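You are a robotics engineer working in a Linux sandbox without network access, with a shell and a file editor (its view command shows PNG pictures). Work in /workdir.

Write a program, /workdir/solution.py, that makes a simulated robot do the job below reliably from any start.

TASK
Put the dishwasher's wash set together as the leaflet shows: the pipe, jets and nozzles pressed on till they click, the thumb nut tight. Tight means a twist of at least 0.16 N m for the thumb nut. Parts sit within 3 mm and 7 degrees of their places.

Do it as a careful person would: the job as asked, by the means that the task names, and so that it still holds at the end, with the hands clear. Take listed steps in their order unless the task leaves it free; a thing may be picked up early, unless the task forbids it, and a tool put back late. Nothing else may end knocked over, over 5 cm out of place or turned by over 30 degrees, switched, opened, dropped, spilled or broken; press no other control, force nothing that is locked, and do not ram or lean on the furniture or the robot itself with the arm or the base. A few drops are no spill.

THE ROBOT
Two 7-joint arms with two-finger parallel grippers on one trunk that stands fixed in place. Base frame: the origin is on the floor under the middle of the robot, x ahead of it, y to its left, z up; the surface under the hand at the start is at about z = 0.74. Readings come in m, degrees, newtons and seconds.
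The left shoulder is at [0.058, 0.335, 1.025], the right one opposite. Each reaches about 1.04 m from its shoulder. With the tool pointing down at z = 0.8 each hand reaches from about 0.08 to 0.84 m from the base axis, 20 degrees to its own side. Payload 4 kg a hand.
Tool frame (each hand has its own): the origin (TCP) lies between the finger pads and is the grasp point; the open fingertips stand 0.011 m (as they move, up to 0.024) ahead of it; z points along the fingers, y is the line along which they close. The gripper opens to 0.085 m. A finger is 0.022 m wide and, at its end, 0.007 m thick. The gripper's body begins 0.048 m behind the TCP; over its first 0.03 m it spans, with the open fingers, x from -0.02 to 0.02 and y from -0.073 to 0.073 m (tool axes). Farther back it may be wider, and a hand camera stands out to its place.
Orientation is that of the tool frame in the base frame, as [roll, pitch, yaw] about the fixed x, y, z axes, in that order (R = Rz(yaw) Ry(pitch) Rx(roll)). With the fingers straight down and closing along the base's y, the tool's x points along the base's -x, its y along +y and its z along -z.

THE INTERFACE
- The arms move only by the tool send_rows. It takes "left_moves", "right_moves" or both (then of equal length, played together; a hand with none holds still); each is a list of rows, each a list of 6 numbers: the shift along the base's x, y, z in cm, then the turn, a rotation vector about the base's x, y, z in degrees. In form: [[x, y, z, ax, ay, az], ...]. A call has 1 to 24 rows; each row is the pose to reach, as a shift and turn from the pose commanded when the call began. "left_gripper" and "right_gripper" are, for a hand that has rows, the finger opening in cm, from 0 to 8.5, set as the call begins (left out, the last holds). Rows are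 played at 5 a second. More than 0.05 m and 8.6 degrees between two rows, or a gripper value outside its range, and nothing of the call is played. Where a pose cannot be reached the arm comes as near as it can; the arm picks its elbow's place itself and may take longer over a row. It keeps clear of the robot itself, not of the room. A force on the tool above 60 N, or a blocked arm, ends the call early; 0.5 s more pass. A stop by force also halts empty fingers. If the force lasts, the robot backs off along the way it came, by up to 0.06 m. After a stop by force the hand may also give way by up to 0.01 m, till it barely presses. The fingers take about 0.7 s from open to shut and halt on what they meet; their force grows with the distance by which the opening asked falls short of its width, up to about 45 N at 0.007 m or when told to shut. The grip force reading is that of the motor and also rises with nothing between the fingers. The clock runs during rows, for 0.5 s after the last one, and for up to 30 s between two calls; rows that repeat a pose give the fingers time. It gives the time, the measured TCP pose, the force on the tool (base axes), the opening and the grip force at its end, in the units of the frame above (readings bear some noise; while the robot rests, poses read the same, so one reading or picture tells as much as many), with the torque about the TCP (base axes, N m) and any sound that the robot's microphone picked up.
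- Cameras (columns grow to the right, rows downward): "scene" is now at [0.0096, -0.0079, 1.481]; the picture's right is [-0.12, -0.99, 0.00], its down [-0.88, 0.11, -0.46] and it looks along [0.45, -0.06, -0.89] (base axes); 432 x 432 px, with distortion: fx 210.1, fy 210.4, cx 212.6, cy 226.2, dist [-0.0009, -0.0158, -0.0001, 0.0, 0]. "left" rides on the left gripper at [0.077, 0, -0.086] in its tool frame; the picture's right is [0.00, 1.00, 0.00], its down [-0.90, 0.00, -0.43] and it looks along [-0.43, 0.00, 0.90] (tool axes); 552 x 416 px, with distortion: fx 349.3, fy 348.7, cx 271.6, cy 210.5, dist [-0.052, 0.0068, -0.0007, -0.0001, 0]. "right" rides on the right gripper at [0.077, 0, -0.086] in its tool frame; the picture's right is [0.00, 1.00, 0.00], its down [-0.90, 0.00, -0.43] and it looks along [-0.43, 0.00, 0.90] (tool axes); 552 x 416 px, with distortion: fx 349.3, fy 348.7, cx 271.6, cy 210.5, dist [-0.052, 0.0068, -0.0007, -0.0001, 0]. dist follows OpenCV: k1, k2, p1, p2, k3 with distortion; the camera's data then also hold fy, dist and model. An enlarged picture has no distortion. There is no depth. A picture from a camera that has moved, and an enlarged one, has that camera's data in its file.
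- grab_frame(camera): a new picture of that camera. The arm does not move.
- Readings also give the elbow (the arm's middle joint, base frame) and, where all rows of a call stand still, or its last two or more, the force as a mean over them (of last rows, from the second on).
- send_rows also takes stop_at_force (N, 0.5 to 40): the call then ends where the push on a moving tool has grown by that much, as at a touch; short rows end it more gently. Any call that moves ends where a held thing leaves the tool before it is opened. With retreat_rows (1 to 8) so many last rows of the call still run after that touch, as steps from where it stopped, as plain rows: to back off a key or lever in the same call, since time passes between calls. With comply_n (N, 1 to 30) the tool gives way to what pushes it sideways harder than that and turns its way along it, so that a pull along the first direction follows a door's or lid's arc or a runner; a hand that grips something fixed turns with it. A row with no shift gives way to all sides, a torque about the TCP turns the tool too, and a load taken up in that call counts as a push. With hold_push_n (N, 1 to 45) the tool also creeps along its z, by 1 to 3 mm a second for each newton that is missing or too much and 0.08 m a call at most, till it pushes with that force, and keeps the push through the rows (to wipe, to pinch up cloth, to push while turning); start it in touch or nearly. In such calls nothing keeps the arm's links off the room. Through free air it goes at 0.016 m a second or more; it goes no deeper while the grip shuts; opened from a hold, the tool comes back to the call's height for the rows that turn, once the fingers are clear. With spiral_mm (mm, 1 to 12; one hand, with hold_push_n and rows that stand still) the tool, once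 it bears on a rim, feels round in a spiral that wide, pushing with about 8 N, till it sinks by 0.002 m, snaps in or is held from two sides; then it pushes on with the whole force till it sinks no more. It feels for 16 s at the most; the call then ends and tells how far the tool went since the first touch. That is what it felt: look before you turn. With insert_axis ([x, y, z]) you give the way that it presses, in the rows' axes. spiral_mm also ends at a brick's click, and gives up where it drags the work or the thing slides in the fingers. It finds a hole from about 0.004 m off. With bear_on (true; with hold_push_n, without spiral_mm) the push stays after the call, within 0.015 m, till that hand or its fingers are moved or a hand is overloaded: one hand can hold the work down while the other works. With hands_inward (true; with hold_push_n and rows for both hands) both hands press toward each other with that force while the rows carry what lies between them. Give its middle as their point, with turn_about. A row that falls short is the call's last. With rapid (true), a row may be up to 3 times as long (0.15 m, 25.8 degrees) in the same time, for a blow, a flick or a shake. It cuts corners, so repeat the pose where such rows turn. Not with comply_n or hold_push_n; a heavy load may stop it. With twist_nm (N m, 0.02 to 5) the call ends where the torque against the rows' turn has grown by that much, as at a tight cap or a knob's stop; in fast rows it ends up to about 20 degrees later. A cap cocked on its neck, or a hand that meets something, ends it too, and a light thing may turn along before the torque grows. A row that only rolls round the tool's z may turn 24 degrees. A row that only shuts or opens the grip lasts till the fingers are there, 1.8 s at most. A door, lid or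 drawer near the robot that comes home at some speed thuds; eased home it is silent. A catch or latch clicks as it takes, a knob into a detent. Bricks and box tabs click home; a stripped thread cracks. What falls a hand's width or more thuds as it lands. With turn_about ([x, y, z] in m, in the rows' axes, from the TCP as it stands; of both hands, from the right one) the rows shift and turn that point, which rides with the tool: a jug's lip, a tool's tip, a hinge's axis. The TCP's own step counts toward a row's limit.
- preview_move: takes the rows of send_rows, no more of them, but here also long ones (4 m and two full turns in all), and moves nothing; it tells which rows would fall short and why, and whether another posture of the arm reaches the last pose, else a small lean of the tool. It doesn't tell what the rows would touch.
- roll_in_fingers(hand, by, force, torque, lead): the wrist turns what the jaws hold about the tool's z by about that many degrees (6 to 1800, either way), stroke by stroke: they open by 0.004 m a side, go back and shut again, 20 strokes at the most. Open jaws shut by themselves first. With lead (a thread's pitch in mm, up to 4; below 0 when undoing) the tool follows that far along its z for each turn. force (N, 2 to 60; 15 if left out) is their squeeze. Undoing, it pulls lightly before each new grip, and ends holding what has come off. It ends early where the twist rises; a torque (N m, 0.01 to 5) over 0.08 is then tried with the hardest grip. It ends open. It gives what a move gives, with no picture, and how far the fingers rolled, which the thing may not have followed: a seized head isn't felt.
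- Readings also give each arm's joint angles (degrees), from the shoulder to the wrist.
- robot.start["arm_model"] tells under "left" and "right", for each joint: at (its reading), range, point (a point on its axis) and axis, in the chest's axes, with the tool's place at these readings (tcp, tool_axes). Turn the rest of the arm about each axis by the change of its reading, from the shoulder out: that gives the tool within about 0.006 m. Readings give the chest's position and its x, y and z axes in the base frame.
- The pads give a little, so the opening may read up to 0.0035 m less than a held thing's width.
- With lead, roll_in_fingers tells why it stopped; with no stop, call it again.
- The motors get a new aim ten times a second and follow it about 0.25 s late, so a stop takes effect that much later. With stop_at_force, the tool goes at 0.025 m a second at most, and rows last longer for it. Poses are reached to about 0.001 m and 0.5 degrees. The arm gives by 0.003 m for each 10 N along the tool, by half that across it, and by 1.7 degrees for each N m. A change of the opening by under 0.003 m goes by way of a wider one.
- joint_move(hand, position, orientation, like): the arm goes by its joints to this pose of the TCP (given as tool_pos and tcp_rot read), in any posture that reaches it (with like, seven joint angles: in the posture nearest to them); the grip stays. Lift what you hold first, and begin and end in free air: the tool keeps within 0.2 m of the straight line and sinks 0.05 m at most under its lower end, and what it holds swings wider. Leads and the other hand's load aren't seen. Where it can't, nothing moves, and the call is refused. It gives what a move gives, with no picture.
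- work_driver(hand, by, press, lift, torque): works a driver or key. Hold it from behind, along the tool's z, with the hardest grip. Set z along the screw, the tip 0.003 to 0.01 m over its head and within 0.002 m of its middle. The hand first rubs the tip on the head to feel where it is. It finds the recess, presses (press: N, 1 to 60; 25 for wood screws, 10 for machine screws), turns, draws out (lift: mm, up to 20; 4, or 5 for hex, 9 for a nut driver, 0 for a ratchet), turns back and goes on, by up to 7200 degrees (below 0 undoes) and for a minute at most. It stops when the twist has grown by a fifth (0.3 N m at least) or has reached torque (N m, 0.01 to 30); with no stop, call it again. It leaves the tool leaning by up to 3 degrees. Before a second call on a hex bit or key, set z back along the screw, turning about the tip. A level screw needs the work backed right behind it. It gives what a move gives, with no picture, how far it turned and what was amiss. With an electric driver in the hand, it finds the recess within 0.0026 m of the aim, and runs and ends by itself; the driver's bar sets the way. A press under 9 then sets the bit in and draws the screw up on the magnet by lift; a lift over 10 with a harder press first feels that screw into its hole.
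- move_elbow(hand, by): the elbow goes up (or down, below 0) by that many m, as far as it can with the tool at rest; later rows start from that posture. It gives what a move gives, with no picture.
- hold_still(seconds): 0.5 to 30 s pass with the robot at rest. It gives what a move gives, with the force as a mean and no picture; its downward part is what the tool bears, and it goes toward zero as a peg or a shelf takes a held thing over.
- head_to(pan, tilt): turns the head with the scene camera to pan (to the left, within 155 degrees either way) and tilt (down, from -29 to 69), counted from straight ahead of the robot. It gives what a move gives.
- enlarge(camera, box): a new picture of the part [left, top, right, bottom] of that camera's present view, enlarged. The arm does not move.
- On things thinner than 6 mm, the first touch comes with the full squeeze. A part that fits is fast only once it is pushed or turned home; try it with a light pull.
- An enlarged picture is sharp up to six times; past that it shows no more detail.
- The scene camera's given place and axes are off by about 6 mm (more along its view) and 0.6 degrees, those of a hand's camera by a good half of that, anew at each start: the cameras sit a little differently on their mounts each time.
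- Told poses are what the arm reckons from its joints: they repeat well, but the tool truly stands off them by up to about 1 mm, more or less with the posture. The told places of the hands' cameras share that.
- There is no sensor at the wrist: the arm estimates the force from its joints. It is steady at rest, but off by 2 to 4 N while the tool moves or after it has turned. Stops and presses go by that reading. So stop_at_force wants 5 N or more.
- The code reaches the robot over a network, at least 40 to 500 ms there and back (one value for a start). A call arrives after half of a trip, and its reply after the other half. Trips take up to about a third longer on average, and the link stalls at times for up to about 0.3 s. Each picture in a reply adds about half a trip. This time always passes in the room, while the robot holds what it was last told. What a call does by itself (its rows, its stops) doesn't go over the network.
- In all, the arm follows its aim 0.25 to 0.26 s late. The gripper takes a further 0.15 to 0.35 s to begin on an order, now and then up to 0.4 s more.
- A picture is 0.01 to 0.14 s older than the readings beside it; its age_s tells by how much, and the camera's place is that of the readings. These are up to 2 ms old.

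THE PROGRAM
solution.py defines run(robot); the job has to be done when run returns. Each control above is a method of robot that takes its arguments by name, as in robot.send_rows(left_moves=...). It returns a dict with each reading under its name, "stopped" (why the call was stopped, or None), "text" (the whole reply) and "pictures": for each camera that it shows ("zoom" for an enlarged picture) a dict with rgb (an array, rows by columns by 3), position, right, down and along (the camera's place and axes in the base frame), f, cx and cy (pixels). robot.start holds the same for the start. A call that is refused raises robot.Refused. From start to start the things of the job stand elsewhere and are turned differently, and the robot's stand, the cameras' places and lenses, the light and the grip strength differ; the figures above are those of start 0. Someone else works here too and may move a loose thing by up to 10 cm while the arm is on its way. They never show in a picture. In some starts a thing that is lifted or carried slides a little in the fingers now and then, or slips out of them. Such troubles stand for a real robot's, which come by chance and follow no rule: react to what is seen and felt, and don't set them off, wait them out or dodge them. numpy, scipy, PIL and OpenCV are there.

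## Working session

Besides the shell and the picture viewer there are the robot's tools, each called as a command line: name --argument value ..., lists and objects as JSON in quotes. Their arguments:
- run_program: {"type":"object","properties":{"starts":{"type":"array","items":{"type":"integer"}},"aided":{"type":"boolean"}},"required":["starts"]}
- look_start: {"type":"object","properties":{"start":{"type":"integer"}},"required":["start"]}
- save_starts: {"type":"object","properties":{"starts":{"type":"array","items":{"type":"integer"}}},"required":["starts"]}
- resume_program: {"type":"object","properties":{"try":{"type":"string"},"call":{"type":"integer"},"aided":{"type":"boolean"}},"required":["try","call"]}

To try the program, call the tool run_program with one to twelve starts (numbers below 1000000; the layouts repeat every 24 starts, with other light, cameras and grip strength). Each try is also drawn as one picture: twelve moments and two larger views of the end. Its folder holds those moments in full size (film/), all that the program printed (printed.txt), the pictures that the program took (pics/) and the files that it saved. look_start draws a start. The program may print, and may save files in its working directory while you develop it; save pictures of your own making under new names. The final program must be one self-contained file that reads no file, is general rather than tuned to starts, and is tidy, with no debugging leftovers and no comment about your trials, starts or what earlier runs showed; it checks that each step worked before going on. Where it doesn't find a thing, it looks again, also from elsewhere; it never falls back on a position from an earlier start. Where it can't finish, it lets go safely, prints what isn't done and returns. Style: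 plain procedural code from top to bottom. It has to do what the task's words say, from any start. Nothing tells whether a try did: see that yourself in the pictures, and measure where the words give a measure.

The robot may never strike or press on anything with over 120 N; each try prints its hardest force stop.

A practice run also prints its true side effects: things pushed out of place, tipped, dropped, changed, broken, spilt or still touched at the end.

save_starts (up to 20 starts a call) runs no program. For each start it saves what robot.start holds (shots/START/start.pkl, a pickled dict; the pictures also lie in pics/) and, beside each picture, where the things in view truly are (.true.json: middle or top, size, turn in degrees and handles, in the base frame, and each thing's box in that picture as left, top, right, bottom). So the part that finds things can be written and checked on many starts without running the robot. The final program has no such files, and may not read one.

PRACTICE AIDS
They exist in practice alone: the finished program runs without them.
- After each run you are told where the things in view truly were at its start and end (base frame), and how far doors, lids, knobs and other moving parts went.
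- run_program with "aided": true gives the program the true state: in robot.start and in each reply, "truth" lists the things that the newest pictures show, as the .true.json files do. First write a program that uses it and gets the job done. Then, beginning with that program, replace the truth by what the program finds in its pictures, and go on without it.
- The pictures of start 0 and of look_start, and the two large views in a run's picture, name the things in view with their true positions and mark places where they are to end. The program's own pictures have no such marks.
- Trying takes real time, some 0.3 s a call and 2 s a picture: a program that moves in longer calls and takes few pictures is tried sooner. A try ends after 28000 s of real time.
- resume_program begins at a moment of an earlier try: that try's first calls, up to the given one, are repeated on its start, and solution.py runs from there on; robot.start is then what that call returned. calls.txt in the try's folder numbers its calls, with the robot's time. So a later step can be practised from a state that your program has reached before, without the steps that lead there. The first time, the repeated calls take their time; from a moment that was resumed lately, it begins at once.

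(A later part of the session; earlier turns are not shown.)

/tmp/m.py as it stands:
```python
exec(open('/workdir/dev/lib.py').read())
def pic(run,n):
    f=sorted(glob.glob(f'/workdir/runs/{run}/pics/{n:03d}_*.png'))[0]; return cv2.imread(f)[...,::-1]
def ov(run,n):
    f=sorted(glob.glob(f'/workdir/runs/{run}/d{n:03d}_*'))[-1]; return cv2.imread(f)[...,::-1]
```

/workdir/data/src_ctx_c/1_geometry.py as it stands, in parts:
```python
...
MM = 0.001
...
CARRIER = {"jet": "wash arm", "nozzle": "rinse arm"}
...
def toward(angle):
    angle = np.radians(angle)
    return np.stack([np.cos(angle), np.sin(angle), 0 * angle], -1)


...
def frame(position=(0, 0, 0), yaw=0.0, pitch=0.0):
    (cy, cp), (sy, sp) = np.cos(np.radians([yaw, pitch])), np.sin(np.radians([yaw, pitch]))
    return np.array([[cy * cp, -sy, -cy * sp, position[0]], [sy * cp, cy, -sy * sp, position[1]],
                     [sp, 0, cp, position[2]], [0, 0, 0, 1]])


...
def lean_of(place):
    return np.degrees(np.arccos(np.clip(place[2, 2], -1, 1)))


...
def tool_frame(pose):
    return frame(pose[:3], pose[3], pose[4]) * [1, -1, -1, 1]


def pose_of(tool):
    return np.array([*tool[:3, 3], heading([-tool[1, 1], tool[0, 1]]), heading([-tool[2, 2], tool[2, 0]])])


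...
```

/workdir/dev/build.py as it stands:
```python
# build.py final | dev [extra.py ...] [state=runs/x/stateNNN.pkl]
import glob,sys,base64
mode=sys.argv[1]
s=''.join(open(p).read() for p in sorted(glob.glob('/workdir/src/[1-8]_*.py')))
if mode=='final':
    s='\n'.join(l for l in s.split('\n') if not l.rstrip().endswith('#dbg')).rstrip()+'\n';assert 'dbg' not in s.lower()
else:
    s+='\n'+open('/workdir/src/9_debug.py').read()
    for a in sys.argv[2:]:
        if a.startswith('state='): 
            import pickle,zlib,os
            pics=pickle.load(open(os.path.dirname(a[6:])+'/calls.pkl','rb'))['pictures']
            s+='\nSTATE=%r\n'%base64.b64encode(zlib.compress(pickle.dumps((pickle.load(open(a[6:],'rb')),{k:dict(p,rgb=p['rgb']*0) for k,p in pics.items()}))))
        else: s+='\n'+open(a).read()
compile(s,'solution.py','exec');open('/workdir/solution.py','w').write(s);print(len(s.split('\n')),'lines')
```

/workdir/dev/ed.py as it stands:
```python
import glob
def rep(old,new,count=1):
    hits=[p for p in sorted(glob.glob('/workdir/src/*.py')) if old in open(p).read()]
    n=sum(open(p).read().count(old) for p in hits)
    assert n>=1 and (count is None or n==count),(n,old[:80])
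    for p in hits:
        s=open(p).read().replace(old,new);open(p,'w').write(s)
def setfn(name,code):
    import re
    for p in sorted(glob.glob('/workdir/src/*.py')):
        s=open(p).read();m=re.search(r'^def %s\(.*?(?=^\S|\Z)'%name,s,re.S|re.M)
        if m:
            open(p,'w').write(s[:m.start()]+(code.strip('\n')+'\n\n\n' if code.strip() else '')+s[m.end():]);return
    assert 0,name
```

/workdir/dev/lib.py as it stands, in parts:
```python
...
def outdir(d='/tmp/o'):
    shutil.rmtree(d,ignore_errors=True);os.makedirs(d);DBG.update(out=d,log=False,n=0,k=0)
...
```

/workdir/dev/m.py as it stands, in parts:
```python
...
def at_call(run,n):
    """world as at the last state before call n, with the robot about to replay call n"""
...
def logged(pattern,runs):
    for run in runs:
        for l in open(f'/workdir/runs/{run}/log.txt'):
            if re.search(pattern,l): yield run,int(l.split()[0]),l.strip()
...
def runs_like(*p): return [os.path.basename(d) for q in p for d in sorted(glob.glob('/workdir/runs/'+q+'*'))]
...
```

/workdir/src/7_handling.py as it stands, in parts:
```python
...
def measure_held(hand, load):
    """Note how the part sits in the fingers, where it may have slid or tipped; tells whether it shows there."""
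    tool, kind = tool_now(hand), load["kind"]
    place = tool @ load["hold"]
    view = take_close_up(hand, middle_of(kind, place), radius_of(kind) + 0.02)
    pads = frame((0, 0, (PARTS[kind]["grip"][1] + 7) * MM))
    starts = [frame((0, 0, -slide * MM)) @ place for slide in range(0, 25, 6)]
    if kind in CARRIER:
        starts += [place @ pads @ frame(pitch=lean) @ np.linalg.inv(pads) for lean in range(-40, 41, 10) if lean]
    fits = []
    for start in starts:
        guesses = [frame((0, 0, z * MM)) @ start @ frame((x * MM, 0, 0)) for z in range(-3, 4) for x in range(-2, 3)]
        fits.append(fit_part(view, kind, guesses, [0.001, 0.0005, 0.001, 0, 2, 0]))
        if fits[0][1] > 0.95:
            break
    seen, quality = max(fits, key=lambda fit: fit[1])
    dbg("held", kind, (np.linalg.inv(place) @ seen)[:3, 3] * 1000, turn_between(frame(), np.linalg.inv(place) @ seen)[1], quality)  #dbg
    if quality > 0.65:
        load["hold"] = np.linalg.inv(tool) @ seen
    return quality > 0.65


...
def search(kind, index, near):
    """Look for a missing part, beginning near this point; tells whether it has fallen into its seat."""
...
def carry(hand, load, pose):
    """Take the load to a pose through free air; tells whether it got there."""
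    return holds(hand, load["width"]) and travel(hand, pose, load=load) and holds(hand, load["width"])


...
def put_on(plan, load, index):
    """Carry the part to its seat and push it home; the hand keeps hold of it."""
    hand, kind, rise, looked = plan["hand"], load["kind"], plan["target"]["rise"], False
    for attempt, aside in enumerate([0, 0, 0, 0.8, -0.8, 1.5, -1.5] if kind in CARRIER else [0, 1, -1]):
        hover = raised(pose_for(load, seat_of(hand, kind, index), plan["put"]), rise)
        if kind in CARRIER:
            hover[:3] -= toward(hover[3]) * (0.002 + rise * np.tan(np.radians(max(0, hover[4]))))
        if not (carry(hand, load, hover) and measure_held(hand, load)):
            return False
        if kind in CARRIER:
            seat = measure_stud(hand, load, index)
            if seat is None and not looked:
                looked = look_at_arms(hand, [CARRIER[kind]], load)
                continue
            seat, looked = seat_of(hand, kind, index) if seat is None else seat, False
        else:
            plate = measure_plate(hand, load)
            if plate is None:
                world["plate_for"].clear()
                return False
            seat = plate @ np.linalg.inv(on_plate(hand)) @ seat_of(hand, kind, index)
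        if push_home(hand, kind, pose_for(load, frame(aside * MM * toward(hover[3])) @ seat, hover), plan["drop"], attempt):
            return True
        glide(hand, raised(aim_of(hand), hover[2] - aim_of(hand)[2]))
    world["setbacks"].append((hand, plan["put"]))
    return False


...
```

```bash
cd /workdir; python - <<'E'
exec(open('dev/ed.py').read())
rep('''    if quality > 0.65:
        load["hold"] = np.linalg.inv(tool) @ seen
    return quality > 0.65
''','''    if quality < (0.7 if kind in CARRIER else 0.55):
        return False
    load["hold"] = np.linalg.inv(tool) @ seen
    return True
''')
E
python - <<'E'
exec(open('/workdir/dev/m.py').read())
import shutil,time
for run in ('035_start79','036_start79'):
    shutil.copy('runs/025_start79/state228.pkl',f'runs/{run}/state001.pkl')
    R=np.load(f'runs/{run}/R.npy');H=[n for _,n,l in logged(r'^\d+ \d+ held ',[run])];G=[n for _,n,l in logged(' gripped ',[run])];last=0
    outdir()
    for n in H:
        if any(last<g<n for g in G):
            load=dict(kind='nozzle',width=.014,hold=np.linalg.inv(tool_frame([0,0,.0270+(.0025 if run<'036' else .001),0,0])));print('|',end=' ')
        last=n
        at_call(run,n);ok=measure_held('right',load);h=load['hold']
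        print('%.1f,%.1f,%.0f°(%s)'%(h[0,3]*1000,h[2,3]*1000,pose_of(np.linalg.inv(h))[4],open('/tmp/o/log.txt').read().split()[-1][:4]),end=' ')
    print()
E
```

```text
| 0.3,26.2,0°(0.95) 0.7,25.2,-2°(1) 2.7,22.9,-5°(0.98) 2.0,24.0,-8°(0.98) | 1.0,28.6,0°(0.98) -0.7,30.3,2°(1) -2.2,31.7,5°(1) -7.4,31.3,29°(0.94) | 1.1,28.4,0°(0.98) 1.9,27.1,-2°(1) 
| 1.4,25.6,1°(1) 1.0,26.3,-1°(1) | 0.6,27.3,-0°(1) 1.9,25.5,-3°(1) | 1.4,27.6,-0°(0.98) 1.5,27.4,-0°(1) | 1.2,25.9,0°(1) 0.9,26.3,0°(1) | 1.0,27.1,0°(1) 0.9,27.3,0°(0.98) -0.7,25.5,9°(1) | 1.6,26.5,0°(0.98) 0.6,27.5,-1°(1) | 0.7,28.2,-0°(1) 2.2,26.2,-1°(1) | 1.5,26.7,0°(1) 1.0,26.4,-1°(0.98) | 1.3,26.9,0°(1) -1.1,26.1,11°(0.98) | 0.3,27.8,-0°(0.98) 0.1,27.8,-4°(1) | 1.7,26.3,0°(1) 1.2,27.0,-1°(1) | 0.8,26.4,0°(1) 0.7,26.7,-1°(1) | 0.6,27.3,-0°(1) 0.8,27.0,-0°(1) 0.8,27.0,-0°(1) | 1.6,26.6,0°(1) 3.1,24.7,-2°(0.98) | 0.3,28.7,-1°(0.98) -1.4,27.3,6°(0.85) | -0.2,28.1,-0°(1) -0.3,28.1,-0°(1) | 1.8,26.5,0°(0.98) -0.3,26.7,11°(0.98) | 0.6,27.3,-0°(1) 1.8,25.8,-3°(1) | 0.4,27.5,-0°(0.98) -1.4,27.2,10°(1) | 1.0,27.1,-0°(0.98) 2.2,25.3,-1°(1) | 0.5,27.2,0°(0.98) 0.3,27.0,2°(0.98) | 0.5,27.4,-0°(1) 0.5,27.3,-4°(1) | 1.5,26.8,0°(1) 1.3,27.1,0°(1) | 1.0,27.1,0°(1) 1.3,24.9,-3°(0.96) 
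```

```bash
cd /workdir; python - <<'E'
exec(open('/workdir/dev/m.py').read())
rows=[]
for run in runs_like('022','025','028','036'):
    step="('nozzle', 2)" if run>'03' else '';fresh=False
    for l in open(f'runs/{run}/log.txt'):
        if '=====' in l: step=l.split('=====')[1].strip()
        if 'nozzle' not in step: continue
        if ' gripped ' in l: fresh=True;d=np.zeros(3)
        if m:=re.search(r'held nozzle \((\S+) (\S+) (\S+)\)',l): d=d+[float(v) for v in m.groups()]
        if fresh and (' pushed ' in l or run>'03' and "force': 30" in l):
            rows.append((run>'03',int(step[-2])>1,'snap' in l or 'pop' in l,*d));fresh=False
R=np.array(rows,float)
for name,S in [('real outer',R[(R[:,0]==0)&(R[:,1]==1)]),('036',R[R[:,0]==1]),('inner',R[R[:,1]==0])]:
    S=S[np.argsort(S[:,5])];print(name,' '.join('%.1f%s'%(r[5],'' if r[2] else 'X') for r in S));print('   sd',S[:,3:].std(0),'mean',S[:,3:].mean(0))
E
```

```text
real outer -6.8X -2.4 -2.3X -2.2 -2.1X -2.0X -1.7X -1.6X -1.5X -1.5 -1.4 -1.2 -1.1X -0.9 -0.6 -0.6 -0.5X -0.4X -0.3X -0.1 -0.1 -0.1X -0.1X -0.0 -0.0X 0.1X 0.1 0.2X 0.3 0.3X 0.3 0.3 0.3X 0.4 0.5 0.5 0.6X 0.6X 0.7 0.7 0.8X 1.0X 1.2 1.4 1.5X 1.5 2.0 2.0X 2.5 2.7X
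   sd [0.6451 0.2332 1.5504] mean [ 0.1181  0.0024 -0.1842]
036 -1.4X -1.3 -1.2X 0.0 0.1 0.5 0.5X 0.5 0.6X 0.6 0.6X 0.6 0.7 0.8X 0.8 0.9X 1.0 1.1 1.1X 1.1X 1.1 1.3 2.0 2.4X
   sd [0.566  0.0232 0.8827] mean [ 0.6653 -0.1347  0.6101]
inner -2.9 -2.6X -2.6 -2.3 -2.2 -2.2 -2.0 -1.5 -1.4 -1.3 -1.2X -1.1X -1.0 -0.9 -0.8 -0.8 -0.7 -0.7 -0.5 -0.5X -0.4X -0.4X -0.4X -0.3 -0.3X -0.3X -0.3X -0.3X -0.1 -0.1X -0.0X -0.0 -0.0X -0.0 0.0 0.0 0.1 0.2 0.3 0.3X 0.4 0.4 0.5X 0.5X 0.5 0.5X 0.5 0.5X 0.6 0.6 0.6X 0.6 0.7X 0.7 0.9 1.0 1.0 1.0 1.1 1.5 1.6X 1.7 1.8 1.9
   sd [0.6681 0.2304 1.0991] mean [ 0.109  -0.0476 -0.1576]
```

```bash
cd /workdir; python - <<'E'
exec(open('dev/ed.py').read())
rep('''        if not (carry(hand, load, hover) and measure_held(hand, load)):
            return False
''','''        if not (carry(hand, load, hover) and measure_held(hand, load)):
            return False
        if lean_of(tool_frame(plan["put"]) @ load["hold"]) > 8:
            return False
''')
rep('enumerate([0, 0, 0, 0.8, -0.8, 1.5, -1.5] if kind in CARRIER else [0, 1, -1])','enumerate([0.9, 0.9, 0, 0.9, -0.9, 1.5, 0] if kind == "nozzle" else [0, 1, -1])')
rep('frame(aside * MM * toward(hover[3])) @ seat','seat @ frame((aside * (-1, 1)[index % 2] * MM, 0, 0))')
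E
grep -n "reversible" src/*.py | cut -c1-170; python dev/build.py dev
```

```text
src/1_geometry.py:48:                 colour="white", grip=(32, 1.5), entry=91, seat=69, rests=(90,), reversible=True),
src/1_geometry.py:56:                   colour="black", grip=(24, 8), entry=57, seat=103, rests=(90,), reversible=True),
src/3_finding.py:305:    if PARTS[kind].get("reversible") and lean_of(place) > 90:
2174 lines
```

```bash
cd /workdir; cat src/3_finding.py
```

```text
# ---------------------------------------------------------------- finding things by colour

def colour_masks(view):
    """Masks of the job's colours, judged against the green table under the same light."""
    rgb = cv2.GaussianBlur(view["rgb"].astype(np.float32), (0, 0), 1.0) + 4
    red, blue = np.log(rgb[..., 0] / rgb[..., 1]), np.log(rgb[..., 2] / rgb[..., 1])
    green = (red + blue < -0.27) & (red < 0.03) & (blue > -0.45) & (blue < -0.05)
    if green.mean() < 0.01:
        return None
    red, blue = red - np.median(red[green]), blue - np.median(blue[green])
    light = rgb[..., 1] / np.median(rgb[..., 1][green])
    masks = dict(red=(red > 0.7) & (blue > -0.45), blue=(blue > 0.38) & (red < 0.08), yellow=blue < -0.45)
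    plain = ~(masks["red"] | masks["blue"] | masks["yellow"])
    neutral = plain & (red + blue > 0.16) & (red < 0.45)
    masks.update(steel=neutral, white=neutral & (light > 0.85), grey=neutral | plain & (light < 0.35),
                 black=neutral & (light < 0.75) | plain & (light < 0.42))
    masks["table"] = (np.abs(red + blue) < 0.15) & (np.abs(red - blue) < 0.2)
    return masks


def find_table(view):
    """The table's frame, with x pointing away from the robot, or None."""
    masks = colour_masks(view)
    if masks is None:
        return None
    field = signed(masks["table"], open_sight(view))
    middle = np.median(back_project(view, np.argwhere(masks["table"])[:, ::-1], TABLE_Z), axis=0)
    score, place = 0, frame(middle, heading(middle))
    for size in (1, 0.3, 0.1):
        inside, outside = (rectangle_outline(*(TABLE_HALF / MM + side * (6 + 40 * size)), 0, 20)[:, 0] for side in (-1, 1))
        spots = np.array(spread_out(place, 0.4 * size, 0.02 * size))[:, :3, 3]
        score, place = best_match(view, field, inside, [outside], spots, heading(place[:, 0]) + size * np.arange(-78, 79, 3))
    dbg("table", place, score)  #dbg
    return place if score > 0.1 else None


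def table_spots(step, border):
    xs, ys = (np.arange(border - extent, extent - border, step) for extent in TABLE_HALF)
    return moved(world["table"], np.stack(np.meshgrid(xs, ys, 0), -1).reshape(-1, 3))


def scan_table():
    """One large, sharp view of the whole table, pieced together from enlarged head pictures."""
    whole = take_picture("scene")
    table = find_table(whole)
    world["table"] = world["table"] if table is None else table
    size = np.array(whole["size"])
    spots = table_spots(0.03, 0)
    pixels = np.clip(project(whole, np.vstack([spots, spots + [0, 0, 0.06]])), 0, size)
    low, high = pixels.min(0), pixels.max(0)
    zoom = 3.2
    side = size[0] / zoom
    mosaic = dict(whole, f=zoom * whole["f"], centre=zoom * (whole["centre"] - low), size=tuple(map(int, zoom * (high - low))))
    tiles = [whole]
    for x in between([low[0] - 3], [max(low[0], high[0] - side) + 3], side - 8)[:, 0]:
        column = pixels[(pixels[:, 0] >= x) & (pixels[:, 0] <= x + side), 1]
        for y in np.arange(column.max() + 3, column.min() + 8, 8 - side):
            corner = np.clip([x, y - side], 0, size - side)
            tiles.append(take_picture("scene", [*corner, *(corner + side)]))
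    mosaic["rgb"] = np.zeros((*mosaic["size"][::-1], 3), np.uint8)
    for tile in tiles:
        scale = mosaic["f"] / tile["f"]
        warp = np.column_stack([scale * np.eye(2), mosaic["centre"] - scale * tile["centre"]])
        cv2.warpAffine(tile["rgb"], warp, mosaic["size"], mosaic["rgb"], borderMode=cv2.BORDER_TRANSPARENT)
    return mosaic


def best_match(view, field, inside, outsides, spots, yaws):
    """The place where the inside points are on the field's +1 and each set of outside points on its -1."""
    if not len(spots):
        return -1.0, None
    probes = np.vstack([inside, *outsides])
    weights = np.concatenate([np.full(len(inside), 0.5 / len(inside))]
                             + [np.full(len(points), -0.5 / len(points) / len(outsides)) for points in outsides])

    def scores(spots, stride):
        return np.array([sample(field, project(view, spots[:, None] + moved(frame(yaw=yaw), probes[::stride]))) @ weights[::stride]
                         for yaw in yaws])

    spots = spots[np.argsort(scores(spots, 5).max(0))[-100:]]
    table = scores(spots, 1)
    yaw, spot = np.unravel_index(table.argmax(), table.shape)
    return table.max(), frame(spots[spot], yaws[yaw])


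def signed(mask, sight):
    return cv2.GaussianBlur(2 * mask.astype(np.float32) - 1, (0, 0), 1.2) * sight


def spots_on(view, field, step, height):
    """The spots of the table above which the field is set at this height."""
    spots = table_spots(step, 0.01)
    return spots[sample(field, project(view, spots[:, None] + [0, 0, height]))[:, 0] > 0.3]


def find_plate(view, masks):
    field = signed(masks["steel"], open_sight(view))
    inside = np.vstack([rectangle_outline(157, 87, 0, 20), rectangle_outline(135, 40, 0, 20)[-20:]])[:, 0]
    outsides = [rectangle_outline(175, 105, 0, 20)[:, 0], np.vstack([circle_outline(11, 0, hole, 6) for hole in HOLES])[:, 0]]
    spots = spots_on(view, cv2.dilate(field, np.ones((15, 15))), 0.008, PLATE_HEIGHT) + [0, 0, PLATE_HEIGHT]
    score, place = best_match(view, field, inside, outsides, spots, np.arange(0, 360, 4))
    dbg("plate score", score)  #dbg
    if score < 0.5:
        return None
    guesses = [guess @ frame(yaw=yaw) for guess in spread_out(place, 0.008, 0.002) for yaw in range(-3, 4)]
    return fit_place(view, in_sight(view, plate_outline(), place), guesses, [0.003, 0.003, 0, 0, 0, 1])[0]


def find_leaflet(view, masks):
    sight = open_sight(view, solids_of(of_kind("plate", True)), 0.004)
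    field = signed(~masks["table"], sight)
    inside = on_leaflet(np.linspace(-203, 203, 15), [8, 40, 80, 160])
    outsides = [on_leaflet(np.linspace(-200, 200, 30), -9), on_leaflet([-222, 222], np.arange(5, 120, 10))]
    yaws = heading(world["table"][:, 0]) + np.arange(-30, 31, 2)
    score, place = best_match(view, field, inside, outsides, spots_on(view, field, 0.008, 0.06), yaws)
    dbg("leaflet score", score)  #dbg
    if score < 0.45:
        return None
    a, b, c, d = on_leaflet([-212, 212], [0, 303]) / MM
    outline = np.vstack([line_outline(*ends, 8) for ends in [(a, b), (a, c), (b, d), (c, d)]])
    guesses = [guess @ frame(yaw=yaw) for guess in spread_out(place, 0.015, 0.003) for yaw in range(-3, 4)]
    return fit_place(view, in_sight(view, outline, place), guesses, [0.003, 0.003, 0, 0, 0, 1])[0]


def match_arm(view, field, kind):
    length, near, far, top = PARTS[kind]["bar"]
    rails = [np.vstack([between((end * 28, side * (near + out), top), (end * (length - 12), side * (far + out), top), 10)
                        for end in (-1, 1) for side in (-1, 1)]) * MM for out in (-4, 8)]
    beyond = np.array([(end * (length + x), 0, top) for end in (-1, 1) for x in (4, 8, 12, 16)]) * MM
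    hub = circle_outline(PARTS[kind]["top"][0][0] - 4, PARTS[kind]["top"][0][1], count=12)[:, 0]
    spots = spots_on(view, cv2.dilate(field, np.ones((11, 11))), 0.004, top * MM)
    return best_match(view, field, np.vstack([rails[0], hub]), [np.vstack([rails[1], beyond])], spots, np.arange(0, 180, 2))


def match_upright(view, field, kind, blob):
    middle = np.vstack(SOLIDS[kind])[:, 2].max() / 2
    spots = back_project(view, blob[::1 + len(blob) // 400], table_height() + middle) - [0, 0, middle]
    spots = spots[over_table(spots, 0.012)]
    if not len(spots):
        return -1.0, None
    spot = spots.mean(0)
    centre = project(view, spot + [0, 0, middle])
    rim = project(view, spot + silhouette(view, body_of(kind), frame(spot), 24)[:, 0]) - centre
    band = unit(rim) * (1.5 + 0.002 * pixels_per_metre(view, spot))
    inside, outside = (back_project(view, centre + offsets, spot[2] + middle) - spot
                       for offsets in (np.vstack([rim - 0.6 * band, 0.6 * rim[::2]]), rim + band))
    return best_match(view, field, inside, [outside], spots, [0])


def find_parts(view, masks, sight):
    """The loose parts that this view shows, as (kind, place, score)."""
    found, sight = [], sight.copy()
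    for kind in ARMS:
        if world["needed"][kind]:
            score, place = match_arm(view, signed(masks["steel"], sight), kind)
            dbg_note(kind, score, place)  #dbg
            if score > 0.7:
                found.append((kind, place, score))
            blank_out(sight, view, solids_of([dict(kind=kind, place=place)] if score > 0.7 else of_kind(kind, False)), 0.003)
    matches = []
    on_table = blank_out(np.ones_like(sight), view, [np.vstack([table_spots(0.02, -0.02) + [0, 0, z] for z in (0, 0.07)])]) < sight
    for kind, part in PARTS.items():
        if kind not in ARMS and world["needed"][kind]:
            field = signed(ndimage.binary_fill_holes(masks[part["colour"]] & on_table), sight)
            count, labels, stats, _ = cv2.connectedComponentsWithStats((field > 0.2).astype(np.uint8))
            matches += [(*match_upright(view, field, kind, np.argwhere(labels == i)[:, ::-1]), kind)
                        for i in range(1, count) if stats[i, cv2.CC_STAT_AREA] > 20]
    for score, place, kind in sorted(matches, key=lambda match: -match[0]):
        taken = sum(other[0] == kind for other in found)
        if score > 0.45: dbg_note(kind, score, place)  #dbg
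        if score > 0.6 and taken < world["needed"][kind]:
            solids = solids_of([dict(kind=kind, place=place)])
            if sample(sight, project(view, np.vstack(solids))).mean() > 0.5:
                found.append((kind, place, score))
                blank_out(sight, view, solids)
    return found


def note_parts(view):
    """Bring the list of loose parts up to date with what this view shows."""
    masks = colour_masks(view)
    if masks is None:
        return
    sight = open_sight(view, solids_of([thing for thing in world["things"] if thing["seated"]]), 0.003)
    for thing in world["things"]:
        if not thing["seated"] and sample(masks["table"] * sight, project(view, np.vstack(solids_of([thing])))).mean() > 0.75:
            forget(thing)
    for kind, place, score in find_parts(view, masks, sight):
        known = nearest_loose(kind, place, 2 * radius_of(kind))
        if known is None or score >= known["score"]:
            forget(known)
            remember(kind, turn_to_handle(view, place) if kind == "basket" else place, score=score)
    for kind, count in world["needed"].items():
        for thing in sorted(of_kind(kind, False)[::-1], key=lambda thing: -thing["score"])[count:]:
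            if count < 2 or thing["score"] < SURE:
                forget(thing)
    dbg_things(view)  #dbg


def turn_to_handle(view, place):
    """A basket's place, turned so that its x runs along the handle."""
    field = edge_field(view, max(0.8, 0.7 * MM * pixels_per_metre(view, place[:3, 3])))
    guesses = [spread_out(place @ frame(yaw=yaw), 0.003, 0.001) for yaw in range(0, 180, 3)]
    scores = np.array([edge_agreement(view, field, part_outline(view, "basket", some[0]), some) for some in guesses])
    return np.reshape(guesses, (-1, 4, 4))[scores.argmax()]


# ---------------------------------------------------------------- finding a part that has strayed

def resting_places(kind):
    """All the ways a part may stand or lie."""
    rests = [resting_place(kind, lean) for lean in (0, *PARTS[kind]["rests"])]
    return np.array([frame(yaw=yaw) @ rest for rest in rests
                     for yaw in range(0, 360, 15 if abs(rest[2, 2]) < 1 or kind in ARMS else 360)])


def ground_spots(step):
    """Spots all over the table, the plate and the seated wash arm."""
    spots = table_spots(step, 0.003) + [0, 0, table_height() - TABLE_Z]
    levels = [spots, spots[over_plate(spots, 0)] + [0, 0, PLATE_HEIGHT]]
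    for arm in of_kind("wash arm", True):
        length, width, _, top = np.array(PARTS["wash arm"]["bar"]) * MM
        x, y, z = moved(np.linalg.inv(arm["place"]), spots).T
        levels.append(spots[(np.abs(x) < length) & (np.abs(y) < width)] + [0, 0, top - z[0]])
    return np.vstack(levels)


def with_clues(view, kind):
    """The view with a mask of where no known thing could be taken for this part, and one of its colour there."""
    colours = {other: part["colour"] for other, part in PARTS.items() if part["colour"] in ("red", "blue", "yellow")}
    alike = [thing for thing in world["things"] if colours.get(thing["kind"]) == colours.get(kind) or thing["kind"] == "leaflet"]
    solids = [moved(thing["place"], points) for thing in alike for i, points in enumerate(SOLIDS[thing["kind"]])
              if not (thing["seated"] and (thing["kind"], i) in FLAT_PIECES)]
    unknown, masks = open_sight(view, solids, 0.001), colour_masks(view)
    return dict(view, unknown=unknown, colour=unknown * (masks[PARTS[kind]["colour"]] if masks else 1))


def likeness(view, kind, places, blur, whole=True):
    """For each place, how much the picture there looks like this part; of an arm, the whole or the hub."""
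    field = edge_field(view, blur) * view["unknown"][..., None]
    eyes = unit(np.einsum("pji,pj->pi", places[:, :3, :3], view["frame"][:3, 3] - places[:, :3, 3]))
    if kind not in ARMS:
        places = places @ nudge(turn=np.outer(heading(eyes.T), (0, 0, 1)))
    sides, scores = np.round(np.degrees(np.arcsin(eyes[:, 2])) / 5), np.zeros(len(places))
    for side in np.unique(sides):
        some = places[sides == side]
        place = some[len(some) // 2]
        outline = face_outline(view, kind, place)[::3]
        if kind not in ARMS:
            outline = np.vstack([outline, silhouette(view, body_of(kind), place, 30)])
        elif whole:
            outline = np.vstack([outline, bar_outline(kind)[::4]])
        scores[sides == side] = edge_agreement(view, field, outline, some) if len(outline) else 0
    core = np.vstack(body_of(kind))[::23]
    core = 0.8 * core + 0.2 * core.mean(0)
    share = sample(view["colour"], project(view, core @ places[:, :3, :3].transpose(0, 2, 1) + places[:, None, :3, 3]))
    return scores * np.minimum(1, 0.1 + 1.3 * share.mean(1))


def spot_stray(view, kind, ruled_out):
    """The score and the middle of what looks most like a stray part of this kind in the view."""
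    spots, rests = ground_spots(0.002), resting_places(kind)[::24 if kind in ARMS else 1]
    for point in ruled_out:
        spots = spots[np.linalg.norm((spots - point)[:, :2], axis=1) > 0.015]
    eye = view["frame"][:3, 3]
    crossing = spots + (eye - spots) * ((world["plate"][2, 3] - spots[:, 2]) / (eye - spots)[:, 2])[:, None]
    spots, places = spots[~over_plate(crossing, 0.005) | (spots[:, 2] > table_height() + 0.02)], []
    colour = cv2.blur(view["colour"], (11, 11))
    for rest in rests:
        likely = spots[sample(colour, project(view, spots[:, None] + middle_of(kind, rest)))[:, 0] > 0.3]
        places.append(nudge(likely, 0 * likely) @ rest if len(likely) else np.zeros((0, 4, 4)))
    places = np.vstack(places)
    if not len(places):
        return 0.0, None
    scores = likeness(view, kind, places, 1.5, False)
    return scores.max(), middle_of(kind, places[scores.argmax()])


def guess_pose(views, kind, middles):
    """The place, with its middle near one of these points, at which the part best explains all views."""
    chance, rests = np.random.default_rng(0), resting_places(kind)
    centring = frame(middle_of(kind, frame()))
    leans = np.round([lean_of(rest) for rest in rests])
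    weights = 1 / np.sqrt((leans[:, None] == leans).sum(1))
    families = chance.choice(len(rests), 30000, p=weights / weights.sum())
    places = rests[families]
    places[:, :3, 3] = chance.choice(middles, len(places))
    for size in (1, 0.7, 0.5, 0.3, 0.2, 0.12):
        noise = size * chance.normal(size=(2, len(places), 3))
        places = places @ nudge(0.002 * noise[0], (4 if kind in ARMS else 8) * noise[1])
        blurs = [1 + 0.001 * size * pixels_per_metre(view, middles[0]) for view in views]
        scores = sum(likeness(view, kind, places @ np.linalg.inv(centring), blur) for view, blur in zip(views, blurs))
        ranked = np.argsort(-scores)
        best = places[ranked[0]] @ np.linalg.inv(centring)
        keep = np.repeat(np.concatenate([ranked[leans[families[ranked]] == lean][:25] for lean in set(leans)]), 50)
        places, families = places[keep], families[keep]
        if kind not in ARMS:
            places[::3] = places[::3] @ frame(pitch=180)
    return best


def fit_pose(views, kind, middle):
    """The exact place of a part that lies near this point in any way, and the fit's quality."""
    place = guess_pose(views, kind, [middle])
    if PARTS[kind].get("reversible") and lean_of(place) > 90:
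        place = place @ frame(2 * middle_of(kind, frame()), pitch=180)
    if kind == "basket" and not has_fallen(kind, place):
        place = turn_to_handle(views[0], place)
    outlines = [in_sight(view, part_outline(view, kind, place), place, seated_above(middle[2] + 0.01)) for view in views]

    def segments(x):
        return [project(view, moved(place @ nudge(x[:3], x[3:]), outline)) for view, outline in zip(views, outlines)]

    windows = np.maximum(MM * pixels_per_metre(views[0], middle) * np.array([1.5, 1.2, 1]), [3, 2.5, 2])
    x, quality = fit_edges(views, segments, [0.001] * 3 + [3] * 3, windows)
    return squared_up(kind, place @ nudge(x[:3], x[3:])), quality


def squared_up(kind, place):
    """The place without any roll, and resting on the table or the plate if it nearly does."""
    if kind in ARMS:
        yaw, lean = heading(place[:, 0]), np.degrees(np.arcsin(place[2, 0])) * (abs(place[2, 0]) > 0.03)
    else:
        rest = nearest_rest(kind, lean_of(place))
        lean = rest if abs(rest - lean_of(place)) < 7 else lean_of(place)
        yaw = heading(-place[:, 2] if lean else place[:, 0])
    place = frame(middle_of(kind, place), yaw, lean) @ frame(-middle_of(kind, frame()))
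    gap = min((lowest_of(kind, place) - ground for ground in (table_height(), world["plate"][2, 3])), key=abs)
    return frame((0, 0, -gap)) @ place if -0.008 < gap < 0.0025 else place
```

run_program --starts '[100,101,102,103,104,105,106,107]'

```text
start 100: the program ran to its end; ended at 839 s after 368 calls; force stops 0; side effects: none; picture: runs/037_start100/film.png
truly, at the start (base frame, m): sump plate middle [0.42, -0.054, 0.844], turned -90.0 degrees; filter basket middle [0.618, 0.087, 0.768], turned 39.0 degrees; filter basket middle [0.608, -0.159, 0.768], turned -106.0 degrees; bearing ring middle [0.388, 0.327, 0.745], turned -59.0 degrees; wash arm middle [0.517, 0.305, 0.752], turned -96.0 degrees; spacer middle [0.299, 0.209, 0.752], turned -80.0 degrees; rinse arm middle [0.774, -0.276, 0.75], turned 158.0 degrees; overflow pipe middle [0.406, -0.476, 0.771], turned 27.0 degrees; wash jet middle [0.313, 0.155, 0.748], turned 8.0 degrees; wash jet middle [0.296, 0.322, 0.748], turned -15.0 degrees; wash jet middle [0.435, 0.265, 0.748], turned -55.0 degrees; wash jet middle [0.422, 0.172, 0.748], turned 117.0 degrees; rinse nozzle middle [0.415, -0.354, 0.748], turned 84.0 degrees; rinse nozzle middle [0.291, -0.501, 0.748], turned 54.0 degrees; rinse nozzle middle [0.335, -0.248, 0.748], turned -31.0 degrees; rinse nozzle middle [0.3, -0.3, 0.748], turned 39.0 degrees
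truly, at the end (base frame, m): sump plate middle [0.42, -0.054, 0.844], turned -90.0 degrees; filter basket middle [0.38, 0.057, 0.782], turned -90.0 degrees; filter basket middle [0.381, -0.164, 0.782], turned -90.0 degrees; wash arm middle [0.44, -0.054, 0.88], turned -90.0 degrees; spacer middle [0.439, -0.054, 0.904], turned -112.0 degrees; rinse arm middle [0.439, -0.054, 0.926], turned -180.0 degrees; overflow pipe middle [0.362, -0.054, 0.821], turned 72.0 degrees; wash jet middle [0.44, -0.119, 0.893], turned -7.0 degrees; wash jet middle [0.441, -0.179, 0.893], turned -15.0 degrees; wash jet middle [0.439, 0.071, 0.893], turned -84.0 degrees; wash jet middle [0.439, 0.011, 0.893], turned 118.0 degrees; rinse nozzle middle [0.497, -0.053, 0.939], turned 117.0 degrees; rinse nozzle middle [0.551, -0.053, 0.939], turned 129.0 degrees; rinse nozzle middle [0.381, -0.054, 0.939], turned 51.0 degrees; rinse nozzle middle [0.327, -0.054, 0.939], turned 90.0 degrees; thumb nut middle [0.44, -0.054, 0.943], turned -132.0 degrees
The wash set is assembled.

start 101: the program ran to its end; ended at 895 s after 450 calls; force stops 0; side effects: none; picture: runs/037_start101/film.png
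truly, at the start (base frame, m): sump plate middle [0.455, -0.106, 0.844], turned 80.0 degrees; filter basket middle [0.668, 0.022, 0.768], turned 132.0 degrees; filter basket middle [0.834, -0.232, 0.768], turned 153.0 degrees; bearing ring middle [0.583, 0.252, 0.745], turned -94.0 degrees; wash arm middle [0.509, 0.147, 0.752], turned 0.0 degrees; spacer middle [0.743, 0.191, 0.752], turned 39.0 degrees; rinse arm middle [0.477, -0.343, 0.75], turned -8.0 degrees; overflow pipe middle [0.393, -0.572, 0.771], turned 56.0 degrees; wash jet middle [0.679, 0.273, 0.748], turned -45.0 degrees; wash jet middle [0.465, 0.243, 0.748], turned -25.0 degrees; wash jet middle [0.399, 0.264, 0.748], turned 147.0 degrees; wash jet middle [0.444, 0.307, 0.748], turned -139.0 degrees; rinse nozzle middle [0.484, -0.425, 0.748], turned 84.0 degrees; rinse nozzle middle [0.46, -0.56, 0.748], turned -122.0 degrees; rinse nozzle middle [0.659, -0.232, 0.748], turned -155.0 degrees; thumb nut middle [0.647, -0.139, 0.748], turned -168.0 degrees
truly, at the end (base frame, m): sump plate middle [0.455, -0.106, 0.844], turned 80.0 degrees; filter basket middle [0.475, -0.221, 0.782], turned 80.0 degrees; filter basket middle [0.513, -0.004, 0.782], turned 81.0 degrees; wash arm middle [0.435, -0.102, 0.88], turned -99.0 degrees; spacer middle [0.436, -0.103, 0.904], turned -3.0 degrees; rinse arm middle [0.435, -0.102, 0.926], turned -10.0 degrees; overflow pipe middle [0.512, -0.116, 0.821], turned 106.0 degrees; wash jet middle [0.456, 0.021, 0.893], turned -85.0 degrees; wash jet middle [0.424, -0.166, 0.893], turned -66.0 degrees; wash jet middle [0.446, -0.038, 0.893], turned 108.0 degrees; wash jet middle [0.415, -0.225, 0.893], turned 166.0 degrees; rinse nozzle middle [0.324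, -0.084, 0.939], turned -58.0 degrees; rinse nozzle middle [0.492, -0.112, 0.939], turned -144.0 degrees; rinse nozzle middle [0.378, -0.093, 0.939], turned -125.0 degrees; thumb nut middle [0.435, -0.102, 0.943], turned -151.0 degrees
The wash set is assembled.

start 102: the program ran to its end; ended at 887 s after 377 calls; force stops 0; side effects: none; picture: runs/037_start102/film.png
truly, at the start (base frame, m): sump plate middle [0.588, -0.107, 0.844], turned -90.0 degrees; filter basket middle [0.667, 0.3, 0.768], turned 56.0 degrees; filter basket middle [0.727, -0.551, 0.768], turned -113.0 degrees; bearing ring middle [0.619, 0.402, 0.745], turned 50.0 degrees; wash arm middle [0.716, 0.124, 0.752], turned -10.0 degrees; spacer middle [0.466, 0.205, 0.752], turned -172.0 degrees; rinse arm middle [0.548, -0.32, 0.75], turned -178.0 degrees; overflow pipe middle [0.669, -0.429, 0.771], turned 40.0 degrees; wash jet middle [0.83, 0.291, 0.748], turned -172.0 degrees; wash jet middle [0.797, 0.346, 0.748], turned -90.0 degrees; wash jet middle [0.824, 0.218, 0.748], turned -137.0 degrees; wash jet middle [0.74, 0.211, 0.748], turned -127.0 degrees; rinse nozzle middle [0.757, -0.215, 0.748], turned -146.0 degrees; rinse nozzle middle [0.424, -0.037, 0.748], turned -109.0 degrees; rinse nozzle middle [0.587, -0.377, 0.748], turned -116.0 degrees; rinse nozzle middle [0.744, -0.328, 0.748], turned 46.0 degrees
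truly, at the end (base frame, m): sump plate middle [0.588, -0.107, 0.844], turned -90.0 degrees; filter basket middle [0.548, 0.002, 0.782], turned -89.0 degrees; filter basket middle [0.549, -0.217, 0.782], turned -90.0 degrees; wash arm middle [0.608, -0.108, 0.88], turned -90.0 degrees; spacer middle [0.608, -0.107, 0.904], turned 159.0 degrees; rinse arm middle [0.608, -0.107, 0.926], turned -180.0 degrees; overflow pipe middle [0.53, -0.108, 0.821], turned 86.0 degrees; wash jet middle [0.608, 0.017, 0.893], turned 113.0 degrees; wash jet middle [0.609, -0.233, 0.893], turned -105.0 degrees; wash jet middle [0.609, -0.173, 0.893], turned 179.0 degrees; wash jet middle [0.608, -0.043, 0.893], turned -143.0 degrees; rinse nozzle middle [0.666, -0.107, 0.939], turned -133.0 degrees; rinse nozzle middle [0.55, -0.107, 0.938], turned -125.0 degrees; thumb nut middle [0.608, -0.107, 0.943], turned -83.0 degrees
The wash set is assembled.

start 103: the program ran to its end; ended at 788 s after 354 calls; force stops 0; side effects: none; picture: runs/037_start103/film.png
truly, at the start (base frame, m): sump plate middle [0.441, -0.019, 0.844], turned -90.0 degrees; filter basket middle [0.594, 0.422, 0.768], turned -96.0 degrees; filter basket middle [0.409, -0.407, 0.768], turned 109.0 degrees; bearing ring middle [0.458, 0.489, 0.745], turned -140.0 degrees; wash arm middle [0.62, 0.236, 0.752], turned 9.0 degrees; spacer middle [0.739, 0.06, 0.752], turned 149.0 degrees; rinse arm middle [0.702, -0.319, 0.75], turned -71.0 degrees; overflow pipe middle [0.576, -0.515, 0.771], turned 83.0 degrees; wash jet middle [0.396, 0.289, 0.748], turned 33.0 degrees; wash jet middle [0.689, 0.013, 0.748], turned 89.0 degrees; wash jet middle [0.33, 0.212, 0.748], turned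 144.0 degrees; wash jet middle [0.609, 0.062, 0.748], turned -84.0 degrees; rinse nozzle middle [0.49, -0.292, 0.748], turned -17.0 degrees; rinse nozzle middle [0.589, -0.259, 0.748], turned 155.0 degrees; rinse nozzle middle [0.553, -0.376, 0.748], turned 27.0 degrees; rinse nozzle middle [0.666, -0.138, 0.748], turned -79.0 degrees
truly, at the end (base frame, m): sump plate middle [0.441, -0.019, 0.844], turned -90.0 degrees; filter basket middle [0.401, 0.091, 0.782], turned 90.0 degrees; filter basket middle [0.4, -0.13, 0.782], turned -90.0 degrees; wash arm middle [0.461, -0.019, 0.88], turned -90.0 degrees; spacer middle [0.46, -0.02, 0.904], turned 119.0 degrees; rinse arm middle [0.673, -0.329, 0.756], turned -69.0 degrees; overflow pipe middle [0.383, -0.019, 0.821], turned 128.0 degrees; wash jet middle [0.461, -0.144, 0.893], turned -12.0 degrees; wash jet middle [0.461, -0.084, 0.893], turned 60.0 degrees; wash jet middle [0.461, 0.106, 0.893], turned 129.0 degrees; wash jet middle [0.461, 0.046, 0.893], turned -99.0 degrees; rinse nozzle middle [0.589, -0.259, 0.748], turned 155.0 degrees; rinse nozzle middle [0.666, -0.138, 0.748], turned -79.0 degrees; thumb nut middle [0.337, -0.489, 0.748], turned 85.0 degrees
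Not done: these parts are not on: rinse arm, nozzle, nozzle, nozzle, nozzle, nut

start 104: the program ran to its end; ended at 804 s after 382 calls; force stops 0; side effects: none; picture: runs/037_start104/film.png
truly, at the start (base frame, m): sump plate middle [0.54, 0.16, 0.844], turned -90.0 degrees; filter basket middle [0.618, 0.455, 0.768], turned 105.0 degrees; filter basket middle [0.748, 0.152, 0.768], turned 75.0 degrees; bearing ring middle [0.675, 0.267, 0.745], turned -67.0 degrees; wash arm middle [0.393, 0.468, 0.752], turned 89.0 degrees; spacer middle [0.536, 0.462, 0.752], turned 141.0 degrees; rinse arm middle [0.612, -0.061, 0.75], turned -8.0 degrees; overflow pipe middle [0.43, -0.077, 0.771], turned 152.0 degrees; wash jet middle [0.587, 0.625, 0.748], turned 128.0 degrees; wash jet middle [0.68, 0.147, 0.748], turned 104.0 degrees; wash jet middle [0.564, 0.359, 0.748], turned -109.0 degrees; wash jet middle [0.677, 0.377, 0.748], turned -1.0 degrees; rinse nozzle middle [0.483, -0.328, 0.748], turned -161.0 degrees; rinse nozzle middle [0.399, -0.269, 0.748], turned -67.0 degrees; rinse nozzle middle [0.822, -0.146, 0.748], turned -25.0 degrees; thumb nut middle [0.493, -0.179, 0.748], turned 75.0 degrees
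truly, at the end (base frame, m): sump plate middle [0.54, 0.16, 0.844], turned -90.0 degrees; filter basket middle [0.5, 0.269, 0.782], turned 90.0 degrees; filter basket middle [0.5, 0.051, 0.782], turned 90.0 degrees; wash arm middle [0.56, 0.16, 0.88], turned 90.0 degrees; spacer middle [0.56, 0.16, 0.904], turned 110.0 degrees; rinse arm middle [0.56, 0.16, 0.926], turned 0.0 degrees; overflow pipe middle [0.482, 0.16, 0.821], turned 152.0 degrees; wash jet middle [0.559, 0.035, 0.893], turned 83.0 degrees; wash jet middle [0.56, 0.095, 0.893], turned 45.0 degrees; wash jet middle [0.561, 0.225, 0.893], turned -125.0 degrees; wash jet middle [0.561, 0.285, 0.893], turned -37.0 degrees; rinse nozzle middle [0.502, 0.16, 0.939], turned 79.0 degrees; rinse nozzle middle [0.672, 0.159, 0.939], turned -101.0 degrees; rinse nozzle middle [0.448, 0.16, 0.939], turned -38.0 degrees; rinse nozzle middle [0.618, 0.16, 0.939], turned -10.0 degrees; thumb nut middle [0.56, 0.16, 0.943], turned 105.0 degrees
The wash set is assembled.

start 105: the program ran to its end; ended at 967 s after 392 calls; force stops 0; side effects: none; picture: runs/037_start105/film.png
truly, at the start (base frame, m): sump plate middle [0.568, 0.029, 0.844], turned -89.0 degrees; filter basket middle [0.776, 0.348, 0.768], turned -174.0 degrees; filter basket middle [0.858, -0.355, 0.768], turned 68.0 degrees; bearing ring middle [0.745, 0.175, 0.745], turned 165.0 degrees; wash arm middle [0.6, 0.24, 0.752], turned 0.0 degrees; spacer middle [0.66, 0.316, 0.752], turned 48.0 degrees; rinse arm middle [0.722, -0.061, 0.75], turned -96.0 degrees; overflow pipe middle [0.605, -0.18, 0.771], turned 158.0 degrees; wash jet middle [0.501, 0.338, 0.748], turned 175.0 degrees; wash jet middle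 [0.471, 0.292, 0.748], turned -10.0 degrees; wash jet middle [0.563, 0.322, 0.748], turned -31.0 degrees; wash jet middle [0.427, 0.152, 0.748], turned 179.0 degrees; rinse nozzle middle [0.541, -0.202, 0.748], turned -21.0 degrees; rinse nozzle middle [0.443, -0.091, 0.748], turned 33.0 degrees; rinse nozzle middle [0.515, -0.247, 0.748], turned -46.0 degrees; rinse nozzle middle [0.543, -0.33, 0.748], turned -70.0 degrees
truly, at the end (base frame, m): sump plate middle [0.568, 0.028, 0.844], turned -89.0 degrees; filter basket middle [0.526, 0.137, 0.782], turned 92.0 degrees; filter basket middle [0.53, -0.082, 0.782], turned 92.0 degrees; wash arm middle [0.588, 0.029, 0.88], turned -88.0 degrees; spacer middle [0.588, 0.029, 0.904], turned 17.0 degrees; rinse arm middle [0.588, 0.029, 0.926], turned -179.0 degrees; overflow pipe middle [0.51, 0.027, 0.821], turned -153.0 degrees; wash jet middle [0.591, -0.096, 0.893], turned 56.0 degrees; wash jet middle [0.59, -0.036, 0.893], turned -23.0 degrees; wash jet middle [0.585, 0.154, 0.893], turned -44.0 degrees; wash jet middle [0.586, 0.094, 0.893], turned -138.0 degrees; rinse nozzle middle [0.646, 0.03, 0.939], turned -97.0 degrees; rinse nozzle middle [0.53, 0.028, 0.939], turned 33.0 degrees; thumb nut middle [0.588, 0.029, 0.943], turned 54.0 degrees
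The wash set is assembled.

start 106: the program ran to its end; ended at 935 s after 440 calls; force stops 0; side effects: none; picture: runs/037_start106/film.png
truly, at the start (base frame, m): sump plate middle [0.485, -0.452, 0.844], turned 49.0 degrees; filter basket middle [0.641, -0.539, 0.768], turned 38.0 degrees; filter basket middle [0.126, -0.861, 0.768], turned -74.0 degrees; bearing ring middle [0.851, -0.28, 0.745], turned -53.0 degrees; wash arm middle [0.669, -0.315, 0.752], turned -40.0 degrees; spacer middle [0.949, -0.266, 0.752], turned -40.0 degrees; rinse arm middle [0.449, -0.7, 0.75], turned -136.0 degrees; wash jet middle [0.823, -0.101, 0.748], turned -90.0 degrees; wash jet middle [0.686, -0.196, 0.748], turned -130.0 degrees; wash jet middle [0.656, -0.124, 0.748], turned 113.0 degrees; rinse nozzle middle [0.368, -0.653, 0.748], turned -121.0 degrees; rinse nozzle middle [0.473, -0.739, 0.748], turned -90.0 degrees; rinse nozzle middle [0.32, -0.433, 0.748], turned 139.0 degrees; thumb nut middle [0.314, -0.605, 0.748], turned -30.0 degrees; leaflet middle [0.765, -0.651, 0.873], turned -138.0 degrees
truly, at the end (base frame, m): sump plate middle [0.485, -0.452, 0.844], turned 49.0 degrees; filter basket middle [0.443, -0.561, 0.782], turned 49.0 degrees; filter basket middle [0.588, -0.395, 0.782], turned 50.0 degrees; wash arm middle [0.47, -0.439, 0.88], turned 49.0 degrees; spacer middle [0.47, -0.438, 0.904], turned -7.0 degrees; rinse arm middle [0.47, -0.438, 0.926], turned 139.0 degrees; overflow pipe middle [0.529, -0.49, 0.821], turned 35.0 degrees; wash jet middle [0.388, -0.533, 0.893], turned 57.0 degrees; wash jet middle [0.427, -0.488, 0.893], turned -98.0 degrees; rinse nozzle middle [0.426, -0.4, 0.939], turned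 -43.0 degrees; rinse nozzle middle [0.554, -0.512, 0.939], turned 165.0 degrees; rinse nozzle middle [0.513, -0.476, 0.939], turned 116.0 degrees; thumb nut middle [0.47, -0.439, 0.943], turned -9.0 degrees
The wash set is assembled.

start 107: the program ran to its end; ended at 911 s after 403 calls; force stops 0; side effects: none; picture: runs/037_start107/film.png
truly, at the start (base frame, m): sump plate middle [0.591, 0.398, 0.844], turned 159.0 degrees; filter basket middle [0.634, 0.801, 0.768], turned 43.0 degrees; filter basket middle [0.77, 0.021, 0.768], turned 150.0 degrees; bearing ring middle [0.491, 0.85, 0.745], turned -177.0 degrees; wash arm middle [0.523, 0.6, 0.752], turned -4.0 degrees; spacer middle [0.479, 0.734, 0.752], turned 135.0 degrees; rinse arm middle [0.522, 0.089, 0.75], turned -11.0 degrees; overflow pipe middle [0.665, -0.116, 0.771], turned 61.0 degrees; wash jet middle [0.411, 0.763, 0.748], turned 152.0 degrees; wash jet middle [0.39, 0.693, 0.748], turned 50.0 degrees; wash jet middle [0.646, 0.727, 0.748], turned -74.0 degrees; wash jet middle [0.75, 0.657, 0.748], turned -62.0 degrees; rinse nozzle middle [0.721, 0.22, 0.748], turned -140.0 degrees; rinse nozzle middle [0.427, 0.013, 0.748], turned 72.0 degrees; rinse nozzle middle [0.629, 0.19, 0.748], turned -80.0 degrees; rinse nozzle middle [0.604, -0.047, 0.748], turned 147.0 degrees
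truly, at the end (base frame, m): sump plate middle [0.591, 0.398, 0.844], turned 159.0 degrees; filter basket middle [0.503, 0.475, 0.782], turned -22.0 degrees; filter basket middle [0.708, 0.396, 0.782], turned 159.0 degrees; wash arm middle [0.584, 0.379, 0.88], turned -21.0 degrees; spacer middle [0.584, 0.38, 0.904], turned 99.0 degrees; rinse arm middle [0.584, 0.38, 0.926], turned 69.0 degrees; overflow pipe middle [0.612, 0.452, 0.821], turned -32.0 degrees; wash jet middle [0.467, 0.424, 0.893], turned 115.0 degrees; wash jet middle [0.523, 0.403, 0.893], turned 14.0 degrees; wash jet middle [0.701, 0.335, 0.893], turned -111.0 degrees; wash jet middle [0.645, 0.356, 0.893], turned -96.0 degrees; rinse nozzle middle [0.605, 0.434, 0.939], turned -163.0 degrees; rinse nozzle middle [0.624, 0.484, 0.939], turned 126.0 degrees; rinse nozzle middle [0.563, 0.325, 0.939], turned -72.0 degrees; rinse nozzle middle [0.544, 0.275, 0.939], turned 171.0 degrees; thumb nut middle [0.584, 0.379, 0.943], turned 75.0 degrees
The wash set is assembled.
```

```bash
cd /workdir; python dev/events.py 037; python dev/pushes.py 037
```

```text
start100 tign:2/-6.72
start101 noz0:empty noz0:search tign:1/-6.88 tign:2/-7
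start102 rin0:empty rin0:search rin0:drag rin0:spiral tign:2/-6.81
start103 was0:drop@93 was0:search was0:insp.44 was0:search rin0:SLIP@197 rin0:drop@197 rin0:search rin0:insp.58 rin0:search rin0:insp.57 rin0:search rin0:insp.54 rin0:search rin0:insp.58 rin0:search rin0:insp.53 rin0:search rin0:insp.51 rin0:search rin0:insp.55 rin0:search rin0:insp.56 rin0:search rin0:insp.57 rin0:search rin0:insp.57 rin0:search rin0:insp.55 rin0:search rin0:insp.57 rin0:search rin0:insp.56
start104 noz0:nostudx2 noz2:missx2 noz3:unseen@268 tign:2/-7
start105 was0:drag noz3:empty noz3:search noz3:nostudx2 tign:2/-6.75
start106 bas0:search bas0:insp.82 noz2:insp.16 noz2:insp.96 noz3:relay tign:2/-7
start107 bas0:empty bas0:search pip0:SLIP@72 pip0:drop@72 pip0:search pip0:insp.92 pip0:relayx2 pip0:SLIP@101 pip0:drop@101 pip0:search tign:2/-7
inner 13 1.0
outer 15 0.8666666666666667
```

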